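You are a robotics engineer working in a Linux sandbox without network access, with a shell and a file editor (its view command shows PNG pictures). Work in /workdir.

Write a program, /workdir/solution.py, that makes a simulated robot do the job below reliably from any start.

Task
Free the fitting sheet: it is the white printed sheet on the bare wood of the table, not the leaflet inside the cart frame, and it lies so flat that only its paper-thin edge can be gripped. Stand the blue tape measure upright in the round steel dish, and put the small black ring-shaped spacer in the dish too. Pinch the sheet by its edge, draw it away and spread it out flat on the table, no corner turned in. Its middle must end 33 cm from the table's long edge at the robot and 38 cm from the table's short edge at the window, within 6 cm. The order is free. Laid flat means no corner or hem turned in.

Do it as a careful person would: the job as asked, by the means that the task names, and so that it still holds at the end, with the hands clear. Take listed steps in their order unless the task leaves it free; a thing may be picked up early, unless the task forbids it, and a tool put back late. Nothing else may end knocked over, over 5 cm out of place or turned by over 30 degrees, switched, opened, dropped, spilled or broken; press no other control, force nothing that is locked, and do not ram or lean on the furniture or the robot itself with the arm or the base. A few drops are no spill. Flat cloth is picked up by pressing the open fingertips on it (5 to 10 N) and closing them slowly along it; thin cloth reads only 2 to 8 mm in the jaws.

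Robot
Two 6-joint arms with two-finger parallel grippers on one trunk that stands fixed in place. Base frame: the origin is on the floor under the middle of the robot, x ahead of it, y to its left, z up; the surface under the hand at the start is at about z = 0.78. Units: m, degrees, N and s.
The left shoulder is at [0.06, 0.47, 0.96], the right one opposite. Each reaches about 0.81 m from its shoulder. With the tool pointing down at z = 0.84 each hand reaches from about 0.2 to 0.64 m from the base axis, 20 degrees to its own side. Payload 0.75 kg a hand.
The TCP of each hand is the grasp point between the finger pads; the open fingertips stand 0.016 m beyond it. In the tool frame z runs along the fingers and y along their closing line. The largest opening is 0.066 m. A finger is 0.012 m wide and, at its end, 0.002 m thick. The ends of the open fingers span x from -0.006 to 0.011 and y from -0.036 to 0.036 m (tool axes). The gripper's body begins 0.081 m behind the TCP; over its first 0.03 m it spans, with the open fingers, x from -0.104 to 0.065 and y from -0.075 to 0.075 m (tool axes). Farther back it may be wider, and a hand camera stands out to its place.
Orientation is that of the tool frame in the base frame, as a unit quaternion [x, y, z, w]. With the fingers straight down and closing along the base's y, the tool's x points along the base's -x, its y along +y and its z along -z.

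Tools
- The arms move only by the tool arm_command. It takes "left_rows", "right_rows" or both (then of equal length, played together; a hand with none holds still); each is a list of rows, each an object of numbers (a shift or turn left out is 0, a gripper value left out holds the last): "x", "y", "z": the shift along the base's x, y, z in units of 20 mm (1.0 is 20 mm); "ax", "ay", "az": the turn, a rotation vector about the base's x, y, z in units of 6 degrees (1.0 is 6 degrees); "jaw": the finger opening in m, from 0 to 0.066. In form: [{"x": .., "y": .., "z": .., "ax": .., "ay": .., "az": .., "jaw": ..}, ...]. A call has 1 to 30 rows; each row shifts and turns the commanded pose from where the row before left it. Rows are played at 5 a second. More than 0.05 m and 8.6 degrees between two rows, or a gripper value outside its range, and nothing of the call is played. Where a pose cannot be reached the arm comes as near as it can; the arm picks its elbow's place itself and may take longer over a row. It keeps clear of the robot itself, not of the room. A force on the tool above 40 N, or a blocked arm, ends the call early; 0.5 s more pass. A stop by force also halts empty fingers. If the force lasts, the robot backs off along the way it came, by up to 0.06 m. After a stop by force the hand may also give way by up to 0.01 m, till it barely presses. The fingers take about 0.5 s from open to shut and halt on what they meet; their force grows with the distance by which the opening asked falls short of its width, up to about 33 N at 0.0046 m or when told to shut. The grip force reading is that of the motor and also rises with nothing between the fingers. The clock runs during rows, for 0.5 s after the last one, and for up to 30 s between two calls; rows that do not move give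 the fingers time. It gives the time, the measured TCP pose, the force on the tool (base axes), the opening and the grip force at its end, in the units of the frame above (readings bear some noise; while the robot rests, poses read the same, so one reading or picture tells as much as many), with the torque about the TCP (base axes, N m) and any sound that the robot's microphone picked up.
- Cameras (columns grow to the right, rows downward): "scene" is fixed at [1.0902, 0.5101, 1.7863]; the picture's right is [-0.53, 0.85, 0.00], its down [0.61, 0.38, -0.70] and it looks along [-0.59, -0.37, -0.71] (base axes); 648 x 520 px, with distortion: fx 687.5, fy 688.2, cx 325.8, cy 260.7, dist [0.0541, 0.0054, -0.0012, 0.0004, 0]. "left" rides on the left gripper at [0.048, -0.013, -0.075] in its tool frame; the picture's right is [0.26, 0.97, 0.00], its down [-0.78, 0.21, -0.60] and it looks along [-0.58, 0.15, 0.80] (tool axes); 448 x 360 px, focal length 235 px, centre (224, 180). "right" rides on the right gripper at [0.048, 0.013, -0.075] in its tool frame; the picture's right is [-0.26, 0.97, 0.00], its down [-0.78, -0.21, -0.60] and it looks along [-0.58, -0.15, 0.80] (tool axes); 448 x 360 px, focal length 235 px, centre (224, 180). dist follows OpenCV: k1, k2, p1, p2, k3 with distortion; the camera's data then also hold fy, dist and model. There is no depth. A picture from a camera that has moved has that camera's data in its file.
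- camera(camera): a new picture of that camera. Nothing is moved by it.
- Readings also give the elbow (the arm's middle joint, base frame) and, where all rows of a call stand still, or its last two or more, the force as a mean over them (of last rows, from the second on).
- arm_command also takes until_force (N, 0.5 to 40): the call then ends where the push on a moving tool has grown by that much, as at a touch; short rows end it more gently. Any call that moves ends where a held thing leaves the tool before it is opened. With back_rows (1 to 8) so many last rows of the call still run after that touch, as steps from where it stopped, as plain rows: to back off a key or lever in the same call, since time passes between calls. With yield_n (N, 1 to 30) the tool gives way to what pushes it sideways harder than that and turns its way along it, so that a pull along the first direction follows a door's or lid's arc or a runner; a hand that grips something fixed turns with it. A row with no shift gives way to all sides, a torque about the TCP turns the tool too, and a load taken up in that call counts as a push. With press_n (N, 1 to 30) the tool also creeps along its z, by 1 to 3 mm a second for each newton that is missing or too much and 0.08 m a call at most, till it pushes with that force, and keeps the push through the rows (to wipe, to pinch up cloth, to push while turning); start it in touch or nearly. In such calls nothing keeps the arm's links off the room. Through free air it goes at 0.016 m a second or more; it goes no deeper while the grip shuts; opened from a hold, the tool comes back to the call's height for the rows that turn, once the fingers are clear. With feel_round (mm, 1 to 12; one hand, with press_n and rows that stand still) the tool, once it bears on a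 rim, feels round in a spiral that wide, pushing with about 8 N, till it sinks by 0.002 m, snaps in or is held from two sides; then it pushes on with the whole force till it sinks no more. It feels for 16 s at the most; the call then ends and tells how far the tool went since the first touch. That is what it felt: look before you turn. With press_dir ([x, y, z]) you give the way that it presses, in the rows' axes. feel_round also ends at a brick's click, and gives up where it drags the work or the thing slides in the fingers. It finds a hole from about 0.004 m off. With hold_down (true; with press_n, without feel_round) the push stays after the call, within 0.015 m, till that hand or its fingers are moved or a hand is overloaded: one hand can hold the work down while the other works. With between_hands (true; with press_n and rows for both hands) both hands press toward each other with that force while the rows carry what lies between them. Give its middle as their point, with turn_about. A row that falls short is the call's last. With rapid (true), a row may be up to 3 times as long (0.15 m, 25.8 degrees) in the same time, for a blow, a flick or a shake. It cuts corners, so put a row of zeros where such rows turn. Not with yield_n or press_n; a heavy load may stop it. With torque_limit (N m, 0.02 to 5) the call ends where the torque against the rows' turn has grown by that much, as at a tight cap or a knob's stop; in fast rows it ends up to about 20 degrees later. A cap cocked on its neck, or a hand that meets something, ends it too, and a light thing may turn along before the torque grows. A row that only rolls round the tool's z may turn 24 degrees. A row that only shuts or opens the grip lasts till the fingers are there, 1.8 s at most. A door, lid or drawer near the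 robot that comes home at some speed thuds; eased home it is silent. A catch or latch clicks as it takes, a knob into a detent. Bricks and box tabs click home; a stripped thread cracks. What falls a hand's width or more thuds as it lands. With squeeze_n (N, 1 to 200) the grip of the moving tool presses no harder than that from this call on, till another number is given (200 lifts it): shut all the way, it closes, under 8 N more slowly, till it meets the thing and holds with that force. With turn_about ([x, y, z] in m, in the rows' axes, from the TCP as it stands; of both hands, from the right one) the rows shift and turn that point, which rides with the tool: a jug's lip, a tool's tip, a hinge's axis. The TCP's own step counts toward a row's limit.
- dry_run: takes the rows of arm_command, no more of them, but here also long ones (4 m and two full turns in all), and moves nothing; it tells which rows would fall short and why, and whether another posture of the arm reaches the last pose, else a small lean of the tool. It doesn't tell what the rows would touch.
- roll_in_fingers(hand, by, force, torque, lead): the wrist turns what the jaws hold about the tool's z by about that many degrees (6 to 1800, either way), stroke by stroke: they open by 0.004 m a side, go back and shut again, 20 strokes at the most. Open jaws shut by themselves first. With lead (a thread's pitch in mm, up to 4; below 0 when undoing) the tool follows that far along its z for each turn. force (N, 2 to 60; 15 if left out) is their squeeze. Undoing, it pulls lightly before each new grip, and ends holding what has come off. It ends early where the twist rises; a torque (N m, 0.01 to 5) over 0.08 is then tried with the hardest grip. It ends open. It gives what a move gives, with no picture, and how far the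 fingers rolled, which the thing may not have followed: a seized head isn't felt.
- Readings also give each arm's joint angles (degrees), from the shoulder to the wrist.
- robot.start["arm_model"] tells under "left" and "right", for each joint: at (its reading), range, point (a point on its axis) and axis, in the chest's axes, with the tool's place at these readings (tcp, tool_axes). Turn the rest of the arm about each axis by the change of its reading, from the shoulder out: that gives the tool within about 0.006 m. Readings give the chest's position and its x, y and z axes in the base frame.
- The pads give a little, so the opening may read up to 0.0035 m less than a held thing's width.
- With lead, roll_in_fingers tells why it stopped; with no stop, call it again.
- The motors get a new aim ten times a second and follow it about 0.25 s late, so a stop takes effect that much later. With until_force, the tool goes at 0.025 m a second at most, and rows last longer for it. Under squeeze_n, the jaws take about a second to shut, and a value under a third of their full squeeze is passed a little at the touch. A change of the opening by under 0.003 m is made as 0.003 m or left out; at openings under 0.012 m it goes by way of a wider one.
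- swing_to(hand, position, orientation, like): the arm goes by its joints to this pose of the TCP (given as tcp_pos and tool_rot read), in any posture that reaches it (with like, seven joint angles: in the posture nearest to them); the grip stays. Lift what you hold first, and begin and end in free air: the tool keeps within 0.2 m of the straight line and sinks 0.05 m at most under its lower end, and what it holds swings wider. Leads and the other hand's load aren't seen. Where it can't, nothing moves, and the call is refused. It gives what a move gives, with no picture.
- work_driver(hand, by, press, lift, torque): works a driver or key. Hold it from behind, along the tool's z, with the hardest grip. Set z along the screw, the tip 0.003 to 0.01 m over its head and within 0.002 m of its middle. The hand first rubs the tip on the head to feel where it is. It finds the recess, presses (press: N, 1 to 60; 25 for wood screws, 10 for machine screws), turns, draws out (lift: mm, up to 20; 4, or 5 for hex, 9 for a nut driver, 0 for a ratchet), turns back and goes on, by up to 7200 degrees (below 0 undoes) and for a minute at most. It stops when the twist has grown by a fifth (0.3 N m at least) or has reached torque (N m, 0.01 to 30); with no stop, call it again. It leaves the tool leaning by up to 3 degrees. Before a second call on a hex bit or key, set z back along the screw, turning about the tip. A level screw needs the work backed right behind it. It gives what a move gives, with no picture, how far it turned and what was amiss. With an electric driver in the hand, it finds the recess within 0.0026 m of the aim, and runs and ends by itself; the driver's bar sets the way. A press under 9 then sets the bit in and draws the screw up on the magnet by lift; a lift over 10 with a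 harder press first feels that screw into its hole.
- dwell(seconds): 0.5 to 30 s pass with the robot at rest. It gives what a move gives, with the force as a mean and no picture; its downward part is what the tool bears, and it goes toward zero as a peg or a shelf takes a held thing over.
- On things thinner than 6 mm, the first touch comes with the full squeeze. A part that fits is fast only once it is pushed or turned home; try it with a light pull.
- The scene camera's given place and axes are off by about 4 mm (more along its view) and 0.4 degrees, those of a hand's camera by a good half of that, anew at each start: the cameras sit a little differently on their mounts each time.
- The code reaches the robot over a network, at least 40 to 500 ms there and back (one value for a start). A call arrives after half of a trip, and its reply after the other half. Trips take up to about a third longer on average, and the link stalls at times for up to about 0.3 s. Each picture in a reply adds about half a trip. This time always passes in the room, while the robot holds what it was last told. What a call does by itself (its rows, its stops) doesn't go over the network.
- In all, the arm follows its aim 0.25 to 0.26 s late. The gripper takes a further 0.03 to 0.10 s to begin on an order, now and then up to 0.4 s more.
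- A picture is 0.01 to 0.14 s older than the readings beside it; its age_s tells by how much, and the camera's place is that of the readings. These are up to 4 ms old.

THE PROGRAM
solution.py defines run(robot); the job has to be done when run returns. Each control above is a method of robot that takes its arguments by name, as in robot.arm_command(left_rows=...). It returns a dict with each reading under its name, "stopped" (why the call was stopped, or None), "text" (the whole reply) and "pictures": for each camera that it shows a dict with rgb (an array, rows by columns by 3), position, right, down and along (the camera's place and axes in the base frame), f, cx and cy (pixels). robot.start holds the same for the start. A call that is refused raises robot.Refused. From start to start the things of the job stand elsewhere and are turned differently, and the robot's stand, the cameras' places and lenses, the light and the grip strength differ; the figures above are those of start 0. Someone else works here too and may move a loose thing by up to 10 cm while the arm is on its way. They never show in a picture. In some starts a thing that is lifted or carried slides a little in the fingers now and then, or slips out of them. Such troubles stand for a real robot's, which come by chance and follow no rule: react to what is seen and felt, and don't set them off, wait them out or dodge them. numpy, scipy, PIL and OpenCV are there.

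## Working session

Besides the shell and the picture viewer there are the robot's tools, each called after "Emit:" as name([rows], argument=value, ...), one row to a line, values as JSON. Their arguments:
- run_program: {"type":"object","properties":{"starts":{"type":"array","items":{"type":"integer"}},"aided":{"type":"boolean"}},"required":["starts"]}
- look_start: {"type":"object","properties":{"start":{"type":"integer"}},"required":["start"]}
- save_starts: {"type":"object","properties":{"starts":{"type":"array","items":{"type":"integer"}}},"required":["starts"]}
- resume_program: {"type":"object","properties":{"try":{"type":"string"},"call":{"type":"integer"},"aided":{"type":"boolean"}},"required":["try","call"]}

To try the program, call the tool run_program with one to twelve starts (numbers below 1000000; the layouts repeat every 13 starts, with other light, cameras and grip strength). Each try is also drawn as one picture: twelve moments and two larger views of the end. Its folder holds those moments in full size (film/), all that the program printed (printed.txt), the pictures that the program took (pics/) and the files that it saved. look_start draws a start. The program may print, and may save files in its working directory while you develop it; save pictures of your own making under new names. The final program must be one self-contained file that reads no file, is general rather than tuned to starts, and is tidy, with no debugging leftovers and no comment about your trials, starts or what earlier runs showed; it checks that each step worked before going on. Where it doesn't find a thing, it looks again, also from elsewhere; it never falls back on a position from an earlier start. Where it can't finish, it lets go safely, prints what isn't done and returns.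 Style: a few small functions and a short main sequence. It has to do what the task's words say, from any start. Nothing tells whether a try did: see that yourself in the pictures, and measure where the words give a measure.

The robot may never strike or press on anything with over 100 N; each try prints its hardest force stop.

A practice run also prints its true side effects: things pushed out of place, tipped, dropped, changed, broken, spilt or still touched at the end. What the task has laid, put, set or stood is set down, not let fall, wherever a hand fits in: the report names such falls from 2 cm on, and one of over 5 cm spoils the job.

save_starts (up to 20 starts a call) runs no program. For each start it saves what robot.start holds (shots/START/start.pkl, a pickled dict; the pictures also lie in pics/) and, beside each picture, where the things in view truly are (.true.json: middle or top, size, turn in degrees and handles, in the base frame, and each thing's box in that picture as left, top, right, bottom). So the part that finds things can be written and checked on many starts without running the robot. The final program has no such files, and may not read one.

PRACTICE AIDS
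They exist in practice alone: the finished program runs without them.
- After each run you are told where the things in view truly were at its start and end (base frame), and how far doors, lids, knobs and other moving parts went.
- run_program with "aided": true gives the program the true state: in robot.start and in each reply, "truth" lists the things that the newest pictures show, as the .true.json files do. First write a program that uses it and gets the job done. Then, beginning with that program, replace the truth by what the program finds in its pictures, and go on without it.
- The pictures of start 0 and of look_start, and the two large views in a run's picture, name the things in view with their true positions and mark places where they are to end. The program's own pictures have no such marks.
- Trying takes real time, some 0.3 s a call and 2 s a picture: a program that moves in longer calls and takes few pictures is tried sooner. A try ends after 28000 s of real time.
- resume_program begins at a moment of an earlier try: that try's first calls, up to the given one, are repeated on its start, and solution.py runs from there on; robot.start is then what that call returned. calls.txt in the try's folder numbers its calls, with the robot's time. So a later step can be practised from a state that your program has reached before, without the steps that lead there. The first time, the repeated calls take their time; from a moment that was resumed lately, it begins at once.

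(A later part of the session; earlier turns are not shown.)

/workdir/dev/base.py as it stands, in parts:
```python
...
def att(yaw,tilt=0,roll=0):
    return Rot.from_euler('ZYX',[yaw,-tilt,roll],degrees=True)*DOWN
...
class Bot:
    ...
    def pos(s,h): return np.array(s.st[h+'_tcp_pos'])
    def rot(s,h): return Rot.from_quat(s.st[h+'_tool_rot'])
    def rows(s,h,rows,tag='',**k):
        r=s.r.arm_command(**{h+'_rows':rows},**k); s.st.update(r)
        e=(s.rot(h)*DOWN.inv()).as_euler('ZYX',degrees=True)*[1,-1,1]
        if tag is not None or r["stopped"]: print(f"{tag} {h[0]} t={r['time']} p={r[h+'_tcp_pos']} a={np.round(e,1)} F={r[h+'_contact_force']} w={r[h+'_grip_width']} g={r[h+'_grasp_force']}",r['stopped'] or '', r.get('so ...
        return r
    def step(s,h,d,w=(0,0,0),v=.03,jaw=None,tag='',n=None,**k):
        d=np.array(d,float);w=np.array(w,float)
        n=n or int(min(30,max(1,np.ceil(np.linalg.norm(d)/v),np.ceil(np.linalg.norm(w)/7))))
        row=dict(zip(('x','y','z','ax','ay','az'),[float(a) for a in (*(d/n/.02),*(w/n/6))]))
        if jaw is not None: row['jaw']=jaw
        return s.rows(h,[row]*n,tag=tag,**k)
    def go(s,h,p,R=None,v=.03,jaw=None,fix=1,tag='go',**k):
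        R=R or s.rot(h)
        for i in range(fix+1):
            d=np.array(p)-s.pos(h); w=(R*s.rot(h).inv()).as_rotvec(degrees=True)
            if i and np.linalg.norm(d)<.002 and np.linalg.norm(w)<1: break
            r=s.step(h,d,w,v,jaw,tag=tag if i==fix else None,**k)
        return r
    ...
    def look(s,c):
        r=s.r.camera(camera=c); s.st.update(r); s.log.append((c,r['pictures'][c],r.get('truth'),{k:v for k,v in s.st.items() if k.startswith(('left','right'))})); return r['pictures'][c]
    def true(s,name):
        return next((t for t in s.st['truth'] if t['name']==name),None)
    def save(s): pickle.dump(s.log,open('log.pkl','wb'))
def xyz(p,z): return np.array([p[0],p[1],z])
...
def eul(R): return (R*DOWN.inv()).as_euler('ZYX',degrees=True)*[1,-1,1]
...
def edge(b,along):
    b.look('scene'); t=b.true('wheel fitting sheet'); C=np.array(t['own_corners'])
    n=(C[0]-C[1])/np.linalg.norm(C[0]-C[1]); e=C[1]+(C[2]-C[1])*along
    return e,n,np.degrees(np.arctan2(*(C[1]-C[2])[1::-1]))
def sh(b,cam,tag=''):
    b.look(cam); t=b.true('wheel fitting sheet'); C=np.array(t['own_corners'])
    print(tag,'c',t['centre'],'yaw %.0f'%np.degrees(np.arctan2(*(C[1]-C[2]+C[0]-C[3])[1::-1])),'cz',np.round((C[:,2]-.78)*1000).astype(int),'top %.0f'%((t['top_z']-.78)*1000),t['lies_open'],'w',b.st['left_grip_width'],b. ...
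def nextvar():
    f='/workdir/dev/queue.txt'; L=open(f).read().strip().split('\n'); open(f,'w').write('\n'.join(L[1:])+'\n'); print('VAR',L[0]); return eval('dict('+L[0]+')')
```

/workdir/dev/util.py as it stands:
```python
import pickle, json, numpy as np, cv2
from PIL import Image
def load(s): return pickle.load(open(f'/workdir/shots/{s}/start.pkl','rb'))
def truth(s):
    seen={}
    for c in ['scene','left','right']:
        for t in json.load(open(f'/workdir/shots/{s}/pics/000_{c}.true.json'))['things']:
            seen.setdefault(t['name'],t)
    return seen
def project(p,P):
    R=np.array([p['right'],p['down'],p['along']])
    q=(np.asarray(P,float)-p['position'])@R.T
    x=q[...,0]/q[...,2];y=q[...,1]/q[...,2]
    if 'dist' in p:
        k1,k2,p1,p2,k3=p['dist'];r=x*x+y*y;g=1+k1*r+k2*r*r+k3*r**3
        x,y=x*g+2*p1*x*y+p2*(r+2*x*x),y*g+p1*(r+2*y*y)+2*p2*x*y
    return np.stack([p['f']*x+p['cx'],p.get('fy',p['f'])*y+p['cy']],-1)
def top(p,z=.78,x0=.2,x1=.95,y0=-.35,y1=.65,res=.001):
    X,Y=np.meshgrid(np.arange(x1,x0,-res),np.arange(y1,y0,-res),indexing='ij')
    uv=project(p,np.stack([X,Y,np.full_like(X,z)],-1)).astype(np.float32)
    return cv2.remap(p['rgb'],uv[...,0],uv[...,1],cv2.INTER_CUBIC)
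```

Emit:
resume_program(try="012_start0", call=118)

```text
start 0: the program ran to its end; ended at 151 s after 20 calls; force stops 0; side effects: tape measure was dropped, not set down; tape measure was let fall 5 cm into its place; picture: runs/014_start0/film.png
truly, at the start (base frame, m): tape measure middle [0.447, 0.099, 0.814], turned -138.0 degrees; parts dish top [0.38, -0.14, 0.802], turned 90.0 degrees; wheel spacer middle [0.373, 0.06, 0.791], turned -141.0 degrees; wheel fitting sheet middle [0.415, 0.135, 0.78], its own corners [[0.533, 0.001, 0.78], [0.513, 0.284, 0.78], [0.297, 0.269, 0.78], [0.317, -0.014, 0.78]], 100% lying open; assembly table right end top [0.61, 0.14, 0.78], turned 90.0 degrees; steel parts dish middle [0.38, -0.14, 0.809], turned 90.0 degrees; lock nut middle [0.512, -0.218, 0.849], turned 90.0 degrees
truly, at the end (base frame, m): tape measure middle [0.41, -0.042, 0.822], turned -173.0 degrees; parts dish top [0.38, -0.14, 0.802], turned 89.0 degrees; wheel spacer middle [0.363, -0.157, 0.813], turned -158.0 degrees; wheel fitting sheet middle [0.478, 0.157, 0.78], its own corners [[0.587, 0.016, 0.78], [0.577, 0.29, 0.785], [0.369, 0.299, 0.78], [0.371, 0.015, 0.78]], 100% lying open; assembly table right end top [0.61, 0.14, 0.78], turned 90.0 degrees; tow handle middle [0.763, 0.4, 0.793], turned 90.0 degrees; rubber mallet middle [0.9, 0.245, 0.809], turned -177.0 degrees; lock nut middle [0.333, -0.542, 0.849], turned 90.0 degrees; lock nut middle [0.512, -0.218, 0.849], turned 90.0 degrees; steel parts dish middle [0.38, -0.14, 0.809], turned 89.0 degrees; left rear strut middle [0.824, 0.119, 0.785], turned 123.0 degrees; instruction leaflet middle [0.566, -0.468, 0.797], its own corners [[0.63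, -0.634, 0.79], [0.707, -0.361, 0.788], [0.501, -0.303, 0.806], [0.424, -0.576, 0.801]], 100% lying open; right rear strut middle [0.845, 0.033, 0.785], turned -122.0 degrees; rear axle assembly middle [0.618, -0.472, 0.798], turned 80.0 degrees
```

```bash
cd /workdir/dev; python3 - <<'E'
from util import *
log=pickle.load(open('../runs/014_start0/log.pkl','rb'))
ims=[]
for c,p,*_ in log:
    u,v=project(p,[.573,.286,.782]).astype(int); v=max(v,60)
    ims.append(cv2.resize(p['rgb'][v-60:v+60,u-60:u+60],None,fx=3.3,fy=3.3,interpolation=cv2.INTER_CUBIC))
Image.fromarray(np.hstack(ims)).save('../view/a.png')
E
```

```text
(no output)
```

View /workdir/view/a.png

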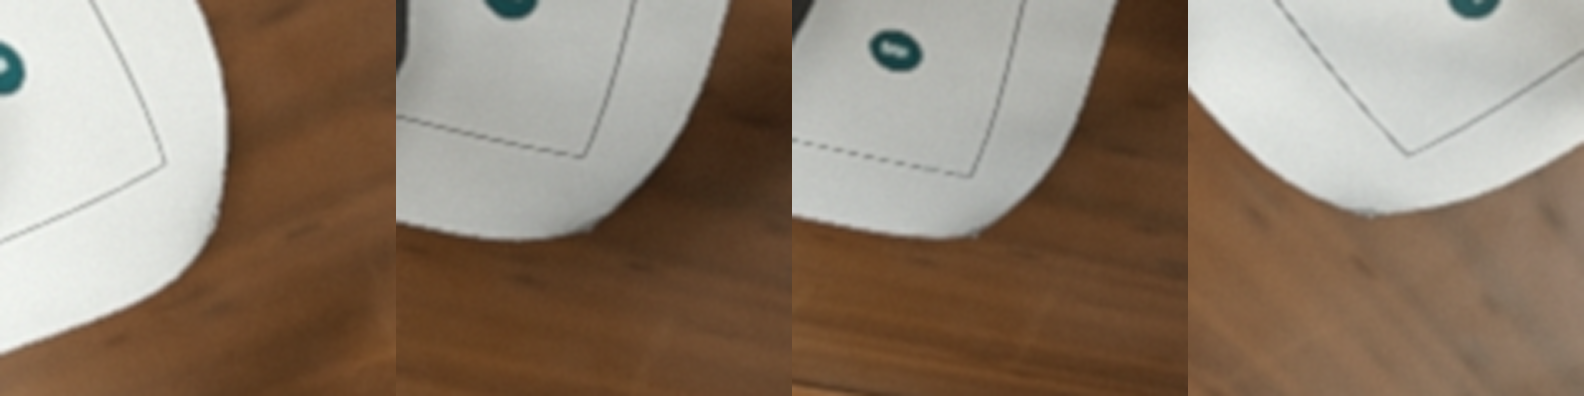

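```bash
cd /workdir; cat >> dev/base.py <<'E'
def blunt(b):
    C=np.array(b.true('wheel fitting sheet')['own_corners']); d=C[0]+C[2]-C[3]-C[1]; return np.round(d*1000).astype(int)
E
cat > solution.py <<'E'
import sys; sys.path.insert(0,'/workdir/dev')
from base import *
@wrapped
def run(b):
    h='left'
    for ins,w0 in ((.004,.014),(.002,.025)):
        e,n,y0=edge(b,0); n=Rot.from_euler('z',-45,degrees=True).apply(n); e=e+n*(w0/2+ins); print(blunt(b))
        R=att(y0-45,0,-.8)
        b.go(h,xyz(e,.82),R,jaw=w0,fix=2,tag=None)
        b.go(h,xyz(e,.803),R,v=.01,tag=None)
        b.step(h,[0,0,0],n=10,press_n=6,tag=None); sh(b,h,'pressed'); print(blunt(b))
        b.rows(h,[dict(jaw=float(a)) for a in np.linspace(w0,.055,10)[1:]],tag=None); sh(b,h,'opened'); print(blunt(b))
        b.step(h,[0,0,.05],tag=None); sh(b,h,'up'); print(blunt(b))
E
```

```text
(no output)
```

Emit:
resume_program(try="012_start0", call=118, aided=true)

```text
start 0: the program ran to its end; ended at 154 s after 22 calls; force stops 0; side effects: tape measure was dropped, not set down; tape measure was let fall 5 cm into its place; picture: runs/015_start0/film.png
truly, at the start (base frame, m): tape measure middle [0.447, 0.099, 0.814], turned -138.0 degrees; parts dish top [0.38, -0.14, 0.802], turned 90.0 degrees; wheel spacer middle [0.373, 0.06, 0.791], turned -141.0 degrees; wheel fitting sheet middle [0.415, 0.135, 0.78], its own corners [[0.533, 0.001, 0.78], [0.513, 0.284, 0.78], [0.297, 0.269, 0.78], [0.317, -0.014, 0.78]], 100% lying open; assembly table right end top [0.61, 0.14, 0.78], turned 90.0 degrees; steel parts dish middle [0.38, -0.14, 0.809], turned 90.0 degrees; lock nut middle [0.512, -0.218, 0.849], turned 90.0 degrees
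truly, at the end (base frame, m): tape measure middle [0.41, -0.042, 0.822], turned -173.0 degrees; parts dish top [0.38, -0.14, 0.802], turned 89.0 degrees; wheel spacer middle [0.363, -0.157, 0.813], turned -158.0 degrees; wheel fitting sheet middle [0.487, 0.165, 0.78], its own corners [[0.6, 0.028, 0.78], [0.581, 0.302, 0.785], [0.373, 0.303, 0.78], [0.384, 0.02, 0.78]], 100% lying open; assembly table right end top [0.61, 0.14, 0.78], turned 90.0 degrees; tow handle middle [0.763, 0.4, 0.793], turned 90.0 degrees; rubber mallet middle [0.9, 0.245, 0.809], turned -177.0 degrees; lock nut middle [0.333, -0.542, 0.849], turned 90.0 degrees; lock nut middle [0.512, -0.218, 0.849], turned 90.0 degrees; steel parts dish middle [0.38, -0.14, 0.809], turned 89.0 degrees; left rear strut middle [0.824, 0.119, 0.785], turned 123.0 degrees; instruction leaflet middle [0.566, -0.468, 0.797], its own corners [[0.63, -0.634, 0.79], [0.707, -0.361, 0.788], [0.501, -0.303, 0.806], [0.424, -0.576, 0.801]], 100% lying open; right rear strut middle [0.845, 0.033, 0.785], turned -122.0 degrees; rear axle assembly middle [0.618, -0.472, 0.798], turned 80.0 degrees
[ 8 10 -5]
pressed c [0.479, 0.157, 0.78] yaw -1 cz [0 0 0 0] top 2 1.0 w 0.0139 0.0 [0.5703 0.2817 0.7967]
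[8 8 0]
opened c [0.492, 0.17, 0.78] yaw -2 cz [0 0 0 0] top 3 1.0 w 0.0548 0.0 [0.5697 0.2794 0.7979]
[7 8 0]
up c [0.489, 0.171, 0.78] yaw 1 cz [0 5 0 0] top 5 1.0 w 0.0548 0.0 [0.5616 0.2849 0.8156]
[ 9 10 -5]
[ 9 10 -5]
pressed c [0.49, 0.17, 0.78] yaw 1 cz [0 5 0 0] top 5 1.0 w 0.0252 0.4 [0.5789 0.2935 0.7964]
[ 8 10 -5]
opened c [0.487, 0.165, 0.78] yaw 1 cz [0 5 0 0] top 5 1.0 w 0.0554 0.0 [0.5789 0.2928 0.7974]
[ 8  9 -5]
up c [0.487, 0.165, 0.78] yaw 1 cz [0 5 0 0] top 5 1.0 w 0.0554 0.1 [0.5702 0.2958 0.8129]
[ 8  9 -5]
```

```bash
cd /workdir; cat > solution.py <<'E'
import sys; sys.path.insert(0,'/workdir/dev')
from base import *
def trial(b,along=.35,w0=.036,gap=.008,press=8,rows=12,turn=0,lift=.015,sq=None,tilt=0,roll=None,wend=0.,drag=(.05,.02)):
    h='left'
    e,n,y0=edge(b,along); n=Rot.from_euler('z',turn,degrees=True).apply(n); e=e+n*(w0/2-gap)
    R=att(y0+turn,tilt,roll)
    b.go(h,xyz(e,.815),R,jaw=w0,fix=2,tag=None)
    b.go(h,xyz(e,.802),R,v=.01,tag=None)
    b.step(h,[0,0,0],n=10,press_n=press,tag=None); print(np.round(eul(b.rot(h)),1)); b.look(h)
    k={} if sq is None else dict(squeeze_n=sq)
    ws=np.linspace(w0,wend,rows+1)[1:]
    for part in np.array_split(ws,3):
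        b.rows(h,[dict(jaw=float(a)) for a in part],tag=None,**k); b.look(h); print(b.st['left_grip_width'],blunt(b),b.true('wheel fitting sheet')['centre'],end='; ')
    b.rows(h,[dict(jaw=wend)]*3,tag=None); sh(b,h,'shut'); print(blunt(b))
    p=b.pos(h)
    b.go(h,p+[0,0,lift],v=.005,fix=1,tag=None)
    b.go(h,p+[*drag,lift],v=.01,fix=1,tag=None); sh(b,h,'drag')
    b.rows(h,[dict(jaw=.05)],tag=None); b.go(h,b.pos(h)+[-.0,.0,.06],fix=0,tag=None); b.step(h,[0,0,0],n=5,tag=None); sh(b,h,'end'); print(blunt(b))
@wrapped
def run(b):
    trial(b,**nextvar())
E
cat > dev/queue.txt <<'E'
along=0,turn=-45,w0=.06,roll=-.8
along=0,turn=-45,w0=.027,roll=-.8
along=0.04,turn=0,w0=.04,roll=-1.5
E
```

```text
(no output)
```

Emit:
resume_program(try="003_start0", call=87, aided=true)

```text
start 0: the program ran to its end; ended at 122 s after 25 calls; force stops 0; side effects: tape measure was dropped, not set down; tape measure was let fall 5 cm into its place; picture: runs/016_start0/film.png
truly, at the start (base frame, m): tape measure middle [0.447, 0.099, 0.814], turned -138.0 degrees; parts dish top [0.38, -0.14, 0.802], turned 90.0 degrees; wheel spacer middle [0.373, 0.06, 0.791], turned -141.0 degrees; wheel fitting sheet middle [0.415, 0.135, 0.78], its own corners [[0.533, 0.001, 0.78], [0.513, 0.284, 0.78], [0.297, 0.269, 0.78], [0.317, -0.014, 0.78]], 100% lying open; assembly table right end top [0.61, 0.14, 0.78], turned 90.0 degrees; steel parts dish middle [0.38, -0.14, 0.809], turned 90.0 degrees; lock nut middle [0.512, -0.218, 0.849], turned 90.0 degrees
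truly, at the end (base frame, m): tape measure middle [0.41, -0.042, 0.822], turned -173.0 degrees; parts dish top [0.38, -0.14, 0.802], turned 89.0 degrees; wheel spacer middle [0.363, -0.157, 0.813], turned -158.0 degrees; wheel fitting sheet middle [0.482, 0.149, 0.781], its own corners [[0.602, 0.017, 0.78], [0.57, 0.286, 0.78], [0.362, 0.282, 0.78], [0.386, -0.001, 0.78]], 100% lying open; assembly table right end top [0.61, 0.14, 0.78], turned 90.0 degrees; tow handle middle [0.763, 0.4, 0.793], turned 90.0 degrees; rubber mallet middle [0.9, 0.245, 0.809], turned -177.0 degrees; lock nut middle [0.333, -0.542, 0.849], turned 90.0 degrees; lock nut middle [0.512, -0.218, 0.849], turned 90.0 degrees; steel parts dish middle [0.38, -0.14, 0.809], turned 89.0 degrees; left rear strut middle [0.824, 0.119, 0.785], turned 123.0 degrees; instruction leaflet middle [0.566, -0.468, 0.797], its own corners [[0.63, -0.634, 0.79], [0.707, -0.361, 0.788], [0.501, -0.303, 0.806], [0.424, -0.576, 0.801]], 100% lying open; right rear strut middle [0.845, 0.033, 0.785], turned -122.0 degrees; rear axle assembly middle [0.618, -0.472, 0.798], turned 80.0 degrees
VAR along=0,turn=-45,w0=.06,roll=-.8
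[-39.8  -0.1  -0.5]
0.0351 [-1 -1  0] [0.427, 0.127, 0.78]; 0.0203 [ 7 19  6] [0.433, 0.132, 0.781]; 0.0014 [24 28  0] [0.432, 0.139, 0.781]; shut c [0.432, 0.139, 0.781] yaw -2 cz [0 0 0 0] top 19 1.0 w 0.0014 32.7 [0.5098 0.2561 0.7971]
[23 28  0]
drag c [0.489, 0.158, 0.782] yaw -1 cz [ 0 19  1  0] top 37 1.0 w 0.0014 33.1 [0.5608 0.2748 0.8158]
end c [0.482, 0.149, 0.781] yaw 3 cz [0 0 0 0] top 20 1.0 w 0.0505 0.0 [0.5581 0.2769 0.8527]
[ 8 14  0]
```

Emit:
resume_program(try="003_start0", call=87, aided=true)

```text
start 0: the program ran to its end; ended at 121 s after 25 calls; force stops 0; side effects: tape measure was dropped, not set down; tape measure was let fall 5 cm into its place; picture: runs/017_start0/film.png
truly, at the start (base frame, m): tape measure middle [0.447, 0.099, 0.814], turned -138.0 degrees; parts dish top [0.38, -0.14, 0.802], turned 90.0 degrees; wheel spacer middle [0.373, 0.06, 0.791], turned -141.0 degrees; wheel fitting sheet middle [0.415, 0.135, 0.78], its own corners [[0.533, 0.001, 0.78], [0.513, 0.284, 0.78], [0.297, 0.269, 0.78], [0.317, -0.014, 0.78]], 100% lying open; assembly table right end top [0.61, 0.14, 0.78], turned 90.0 degrees; steel parts dish middle [0.38, -0.14, 0.809], turned 90.0 degrees; lock nut middle [0.512, -0.218, 0.849], turned 90.0 degrees
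truly, at the end (base frame, m): tape measure middle [0.41, -0.042, 0.822], turned -173.0 degrees; parts dish top [0.38, -0.14, 0.802], turned 89.0 degrees; wheel spacer middle [0.363, -0.157, 0.813], turned -158.0 degrees; wheel fitting sheet middle [0.426, 0.131, 0.78], its own corners [[0.541, -0.006, 0.78], [0.522, 0.273, 0.78], [0.311, 0.267, 0.78], [0.325, -0.016, 0.78]], 100% lying open; assembly table right end top [0.61, 0.14, 0.78], turned 90.0 degrees; tow handle middle [0.763, 0.4, 0.793], turned 90.0 degrees; rubber mallet middle [0.9, 0.245, 0.809], turned -177.0 degrees; lock nut middle [0.333, -0.542, 0.849], turned 90.0 degrees; lock nut middle [0.512, -0.218, 0.849], turned 90.0 degrees; steel parts dish middle [0.38, -0.14, 0.809], turned 89.0 degrees; left rear strut middle [0.824, 0.119, 0.785], turned 123.0 degrees; instruction leaflet middle [0.566, -0.468, 0.797], its own corners [[0.63, -0.634, 0.79], [0.707, -0.361, 0.788], [0.501, -0.303, 0.806], [0.424, -0.576, 0.801]], 100% lying open; right rear strut middle [0.845, 0.033, 0.785], turned -122.0 degrees; rear axle assembly middle [0.618, -0.472, 0.798], turned 80.0 degrees
VAR along=0,turn=-45,w0=.027,roll=-.8
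[-40.5   0.4  -0.5]
0.0174 [1 0 0] [0.429, 0.125, 0.78]; None l t=102.6 p=[0.5215, 0.2679, 0.7967] a=[-40.5   0.5  -0.7] F=[1.2, -0.9, 1.0] w=0.0096 g=0.7 stopped in row 4 (left hand): the held thing left the tool; the commanded pose is now the measured one 
0.0096 [3 5 0] [0.427, 0.13, 0.78]; 0.002 [5 4 0] [0.427, 0.131, 0.78]; shut c [0.427, 0.131, 0.78] yaw 2 cz [0 0 0 0] top 0 1.0 w 0.002 0.0 [0.5218 0.2683 0.797 ]
[5 4 0]
drag c [0.426, 0.131, 0.78] yaw 2 cz [0 0 0 0] top 0 1.0 w 0.0 26.0 [0.5732 0.2868 0.8174]
end c [0.426, 0.131, 0.78] yaw 2 cz [0 0 0 0] top 0 1.0 w 0.0499 0.0 [0.5705 0.2888 0.8522]
[5 4 0]
```

Emit:
resume_program(try="003_start0", call=87, aided=true)

```text
start 0: the program ran to its end; ended at 115 s after 23 calls; force stops 0; side effects: tape measure was dropped, not set down; tape measure was let fall 5 cm into its place; picture: runs/018_start0/film.png
truly, at the start (base frame, m): tape measure middle [0.447, 0.099, 0.814], turned -138.0 degrees; parts dish top [0.38, -0.14, 0.802], turned 90.0 degrees; wheel spacer middle [0.373, 0.06, 0.791], turned -141.0 degrees; wheel fitting sheet middle [0.415, 0.135, 0.78], its own corners [[0.533, 0.001, 0.78], [0.513, 0.284, 0.78], [0.297, 0.269, 0.78], [0.317, -0.014, 0.78]], 100% lying open; assembly table right end top [0.61, 0.14, 0.78], turned 90.0 degrees; steel parts dish middle [0.38, -0.14, 0.809], turned 90.0 degrees; lock nut middle [0.512, -0.218, 0.849], turned 90.0 degrees
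truly, at the end (base frame, m): tape measure middle [0.41, -0.042, 0.822], turned -173.0 degrees; parts dish top [0.38, -0.14, 0.802], turned 89.0 degrees; wheel spacer middle [0.363, -0.157, 0.813], turned -158.0 degrees; wheel fitting sheet middle [0.43, 0.122, 0.781], its own corners [[0.552, -0.009, 0.78], [0.524, 0.266, 0.783], [0.309, 0.253, 0.78], [0.337, -0.03, 0.78]], 100% lying open; assembly table right end top [0.61, 0.14, 0.78], turned 90.0 degrees; tow handle middle [0.763, 0.4, 0.793], turned 90.0 degrees; rubber mallet middle [0.9, 0.245, 0.809], turned -177.0 degrees; lock nut middle [0.333, -0.542, 0.849], turned 90.0 degrees; lock nut middle [0.512, -0.218, 0.849], turned 90.0 degrees; steel parts dish middle [0.38, -0.14, 0.809], turned 89.0 degrees; left rear strut middle [0.824, 0.119, 0.785], turned 123.0 degrees; instruction leaflet middle [0.566, -0.468, 0.797], its own corners [[0.63, -0.634, 0.79], [0.707, -0.361, 0.788], [0.501, -0.303, 0.806], [0.424, -0.576, 0.801]], 100% lying open; right rear strut middle [0.845, 0.033, 0.785], turned -122.0 degrees; rear axle assembly middle [0.618, -0.472, 0.798], turned 80.0 degrees
VAR along=0.04,turn=0,w0=.04,roll=-1.5
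[ 5.2  0.6 -2. ]
None l t=98.7 p=[0.5215, 0.2605, 0.7967] a=[ 4.8  0.6 -2. ] F=[0.2, -0.6, 1.1] w=0.0252 g=1.5 stopped in row 4 (left hand): the held thing left the tool; the commanded pose is now the measured one 
0.0252 [0 3 1] [0.435, 0.124, 0.781]; 0.0113 [ 7  8 22] [0.443, 0.123, 0.785]; 0.0 [ 0 10  0] [0.432, 0.121, 0.781]; shut c [0.432, 0.121, 0.781] yaw 4 cz [0 0 0 0] top 8 1.0 w 0.0 25.6 [0.5217 0.2609 0.7972]
[0 9 0]
drag c [0.43, 0.122, 0.781] yaw 5 cz [0 3 0 0] top 7 1.0 w 0.0 25.9 [0.5723 0.2809 0.8131]
end c [0.43, 0.122, 0.781] yaw 5 cz [0 3 0 0] top 7 1.0 w 0.0502 0.1 [0.5679 0.283  0.8513]
[ 0  8 -3]
```

```bash
cd /workdir; cat > solution.py <<'E'
import sys; sys.path.insert(0,'/workdir/dev')
from base import *
@wrapped
def run(b):
    h='left'; sh(b,h,'start'); print(blunt(b))
    b.go('right',[.39,.04,.86],att(50,15),jaw=0.,tag=None); b.go('right',[.39,.04,.803],v=.01,tag=None)
    b.step('right',[0,0,0],n=10,press_n=8,hold_down=True,tag=None)
    for i in range(7):
        r=b.step(h,[.003,.004,0],n=2,tag=None); sh(b,h,str(i)); print(blunt(b),r['left_contact_force'],r['right_contact_force'])
    b.rows(h,[dict(jaw=.05)],tag=None); b.go(h,b.pos(h)+[-.0,.0,.06],fix=0,tag=None); b.step('right',[0,0,.06],tag=None); sh(b,h,'end'); print(blunt(b))
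E
```

```text
(no output)
```

Emit:
resume_program(try="012_start0", call=113, aided=true)

```text
start 0: the program ran to its end; ended at 148 s after 24 calls; force stops 0; side effects: tape measure was dropped, not set down; tape measure was let fall 5 cm into its place; picture: runs/019_start0/film.png
truly, at the start (base frame, m): tape measure middle [0.447, 0.099, 0.814], turned -138.0 degrees; parts dish top [0.38, -0.14, 0.802], turned 90.0 degrees; wheel spacer middle [0.373, 0.06, 0.791], turned -141.0 degrees; wheel fitting sheet middle [0.415, 0.135, 0.78], its own corners [[0.533, 0.001, 0.78], [0.513, 0.284, 0.78], [0.297, 0.269, 0.78], [0.317, -0.014, 0.78]], 100% lying open; assembly table right end top [0.61, 0.14, 0.78], turned 90.0 degrees; steel parts dish middle [0.38, -0.14, 0.809], turned 90.0 degrees; lock nut middle [0.512, -0.218, 0.849], turned 90.0 degrees
truly, at the end (base frame, m): tape measure middle [0.41, -0.042, 0.822], turned -173.0 degrees; parts dish top [0.38, -0.14, 0.802], turned 89.0 degrees; wheel spacer middle [0.363, -0.157, 0.813], turned -158.0 degrees; wheel fitting sheet middle [0.482, 0.159, 0.78], its own corners [[0.59, 0.017, 0.78], [0.582, 0.291, 0.787], [0.375, 0.301, 0.78], [0.374, 0.017, 0.78]], 100% lying open; assembly table right end top [0.61, 0.14, 0.78], turned 90.0 degrees; tow handle middle [0.763, 0.4, 0.793], turned 90.0 degrees; steel parts dish middle [0.38, -0.14, 0.809], turned 89.0 degrees; rubber mallet middle [0.9, 0.245, 0.809], turned -177.0 degrees; lock nut middle [0.512, -0.218, 0.849], turned 90.0 degrees; left rear strut middle [0.824, 0.119, 0.785], turned 123.0 degrees; right rear strut middle [0.845, 0.033, 0.785], turned -122.0 degrees
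start c [0.478, 0.157, 0.781] yaw -2 cz [ 0 24  0  0] top 24 1.0 w 0.0012 33.0 [0.57   0.2822 0.8139]
[ 14  15 -24]
0 c [0.481, 0.161, 0.781] yaw -2 cz [ 0 24  0  0] top 24 1.0 w 0.0012 32.6 [0.5728 0.285  0.8134]
[ 15  17 -24] [-23.3, 7.8, 1.3] [-12.1, -17.3, 11.5]
1 c [0.481, 0.162, 0.784] yaw -1 cz [ 3 24  0  0] top 24 1.0 w 0.0012 33.1 [0.5749 0.289  0.8138]
[ 12  14 -21] [-20.0, 6.8, 0.9] [-10.8, -15.2, 11.5]
2 c [0.482, 0.163, 0.785] yaw -1 cz [ 0 22  0  0] top 22 1.0 w 0.0012 32.9 [0.5766 0.2899 0.8119]
[ 12  14 -22] [-25.3, 5.5, 0.9] [-5.3, -7.3, 11.9]
3 c [0.483, 0.163, 0.786] yaw -2 cz [ 0 23  3  0] top 23 1.0 w 0.0012 32.9 [0.5787 0.2902 0.8124]
[ 12  14 -20] [-25.9, 4.0, 1.0] [-8.9, -12.7, 11.6]
4 c [0.484, 0.164, 0.788] yaw -2 cz [ 6 22 11  0] top 22 1.0 w 0.0012 33.0 [0.5797 0.2916 0.8117]
[11 13 -5] [-27.6, 4.1, 0.1] [-10.7, -14.6, 10.9]
5 c [0.485, 0.164, 0.788] yaw -2 cz [ 7 21 15  0] top 21 1.0 w 0.0012 32.6 [0.5815 0.2916 0.8109]
[11 12  1] [-29.1, 2.0, 1.2] [-9.0, -12.7, 11.4]
6 c [0.487, 0.165, 0.789] yaw -2 cz [ 8 22 16  0] top 22 1.0 w 0.0012 33.6 [0.5841 0.2922 0.8111]
[12 13  2] [-30.1, 1.2, 0.6] [-7.0, -11.0, 10.8]
end c [0.482, 0.159, 0.78] yaw -1 cz [0 7 0 0] top 7 1.0 w 0.0502 0.0 [0.5891 0.3109 0.8485]
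[ 9 10 -7]
```

```bash
cd /workdir/dev; python3 - <<'E'
from util import *
from scipy.optimize import least_squares
def tri(obs):
    ps={s:load(s)['pictures']['scene'] for s in obs}
    r=least_squares(lambda P:np.concatenate([project(ps[s],P)-obs[s] for s in obs]),[.15,.5,.85]); return r.x.round(3),np.abs(r.fun).max().round(1)
print('top',tri({1:(478,137),2:(425,83),7:(383,111),8:(455,128),6:(452,112)}))
print('bottom',tri({1:(473,163),7:(381,133),8:(453,153),6:(450,134)}))
E
```

```text
top (array([0.152, 0.634, 0.815]), np.float64(2.7))
bottom (array([0.153, 0.637, 0.75 ]), np.float64(3.8))
```

```bash
cd /workdir; cat > solution.py <<'E'
import sys; sys.path.insert(0,'/workdir/dev')
from base import *
@wrapped
def run(b):
    t=b.true('tape measure'); c=np.array(t['centre']); print(t)
    b.go('right',[.16,-.19,1.05],att(70),fix=0)
    h='left'
    for yaw,tilt,back,z in ((-48,40,.07,.85),(-48,20,.06,.88),(-138,20,.06,.88),(42,20,.06,.88)):
        u=np.array([np.cos(np.radians(yaw)),np.sin(np.radians(yaw)),0])
        b.go(h,xyz(c-back*u,.93),att(yaw,tilt),jaw=.066,tag=None,fix=0)
        b.go(h,xyz(c-back*u,z),att(yaw,tilt),tag=None); b.look(h)
        b.go(h,xyz(c-back*u,.93),tag=None,fix=0)
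    b.go('left',[.16,.19,1.05],att(-70),fix=0); b.look('scene')
    h='right'
    for p,yaw,tilt in (([.33,-.19,.90],45,20),([.37,-.15,.93],45,0)):
        b.go(h,p,att(yaw,tilt)); b.look(h)
    b.go('left',[.36,.2,.93],att(-30,0),jaw=.024); b.go(h,[.30,-.0,.95],att(60,40)); b.look(h)
E
```

```text
(no output)
```

Emit:
run_program(starts=[0], aided=true)

```text
start 0: the program ran to its end; ended at 41 s after 33 calls; force stops 0; side effects: none; picture: runs/020_start0/film.png
truly, at the start (base frame, m): tape measure middle [0.447, 0.099, 0.814], turned -138.0 degrees; parts dish top [0.38, -0.14, 0.802], turned 90.0 degrees; wheel spacer middle [0.373, 0.06, 0.791], turned -141.0 degrees; wheel fitting sheet middle [0.415, 0.135, 0.78], its own corners [[0.533, 0.001, 0.78], [0.513, 0.284, 0.78], [0.297, 0.269, 0.78], [0.317, -0.014, 0.78]], 100% lying open; assembly table right end top [0.61, 0.14, 0.78], turned 90.0 degrees; steel parts dish middle [0.38, -0.14, 0.809], turned 90.0 degrees; lock nut middle [0.512, -0.218, 0.849], turned 90.0 degrees
truly, at the end (base frame, m): tape measure middle [0.447, 0.099, 0.814], turned -138.0 degrees; parts dish top [0.38, -0.14, 0.802], turned 90.0 degrees; wheel spacer middle [0.373, 0.06, 0.791], turned -141.0 degrees; wheel fitting sheet middle [0.415, 0.135, 0.78], its own corners [[0.533, 0.001, 0.78], [0.513, 0.284, 0.78], [0.297, 0.269, 0.78], [0.317, -0.014, 0.78]], 100% lying open; assembly table right end top [0.61, 0.14, 0.78], turned 90.0 degrees; steel parts dish middle [0.38, -0.14, 0.809], turned 90.0 degrees; lock nut middle [0.512, -0.218, 0.849], turned 90.0 degrees; tow handle middle [0.763, 0.4, 0.793], turned 90.0 degrees
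{'name': 'tape measure', 'centre': [0.447, 0.099, 0.814], 'size': [0.072, 0.032, 0.067], 'yaw': -138.0, 'tilt': 1, 'foot_top_z': [0.78, 0.847]}
go r t=2.6 p=[0.1625, -0.1871, 1.0536] a=[69.5 -0.5  0.9] F=[6.0, 13.0, 4.6] w=0.0661 g=0.0  
go l t=28.5 p=[0.1611, 0.1818, 1.068] a=[-71.2  -3.3   2.2] F=[4.1, -9.9, 0.5] w=0.0661 g=0.0  
go r t=31.8 p=[0.3303, -0.1914, 0.8981] a=[44.5 20.2  0.1] F=[0.0, -3.4, 4.3] w=0.0661 g=0.0  
go r t=34.1 p=[0.3694, -0.1492, 0.9282] a=[45.  -0.4 -0.1] F=[-11.9, -11.8, -4.1] w=0.0661 g=0.1  
go l t=37.7 p=[0.3621, 0.1988, 0.929] a=[-29.5   0.4  -0.2] F=[-11.5, 9.9, -2.7] w=0.0244 g=0.0  
go r t=40.6 p=[0.3003, -0.0004, 0.9437] a=[59.8 39.6  0.3] F=[7.4, 16.2, -1.2] w=0.0661 g=0.1
```

```bash
cd /workdir/dev; cat > shapes.py <<'E'
from util import *
import sys
log=pickle.load(open('../runs/020_start0/log.pkl','rb'))
def side(p,c,yaw,off):
    u=np.array([np.cos(np.radians(yaw)),np.sin(np.radians(yaw)),0]); n=np.array([-u[1],u[0],0])
    n*=np.sign((p['position']-c)@n)
    A,Z=np.meshgrid(np.arange(-.05,.05,.00025),np.arange(.085,-.015,-.00025))
    P=c+A[...,None]*u+Z[...,None]*np.array([0,0,1])+off*n
    uv=project(p,P).astype(np.float32); im=cv2.remap(p['rgb'],uv[...,0],uv[...,1],cv2.INTER_CUBIC)
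    im=(255*(im/255.)**.6).astype(np.uint8)
    for k in range(0,400,40): im[k,::4]=(0,255,0); im[::4,(k)]=(0,255,0)
    return im
c=np.array([.447,.099,.78])
ims=[side(log[0][1],c,-138,.014)]
t=truth(10)['tape measure']; ims.append(side(load(10)['pictures']['scene'],np.array([*t['centre'][:2],.78]),t['yaw'],.014))
for i in (0,2,3,5,6,7): ims.append(cv2.resize(log[i][1]['rgb'][:,44:404],(400,400)))
Image.fromarray(np.vstack([np.hstack(ims[:4]),np.hstack(ims[4:])])).save('../view/a.png')
E
python3 shapes.py
```

```text
(no output)
```

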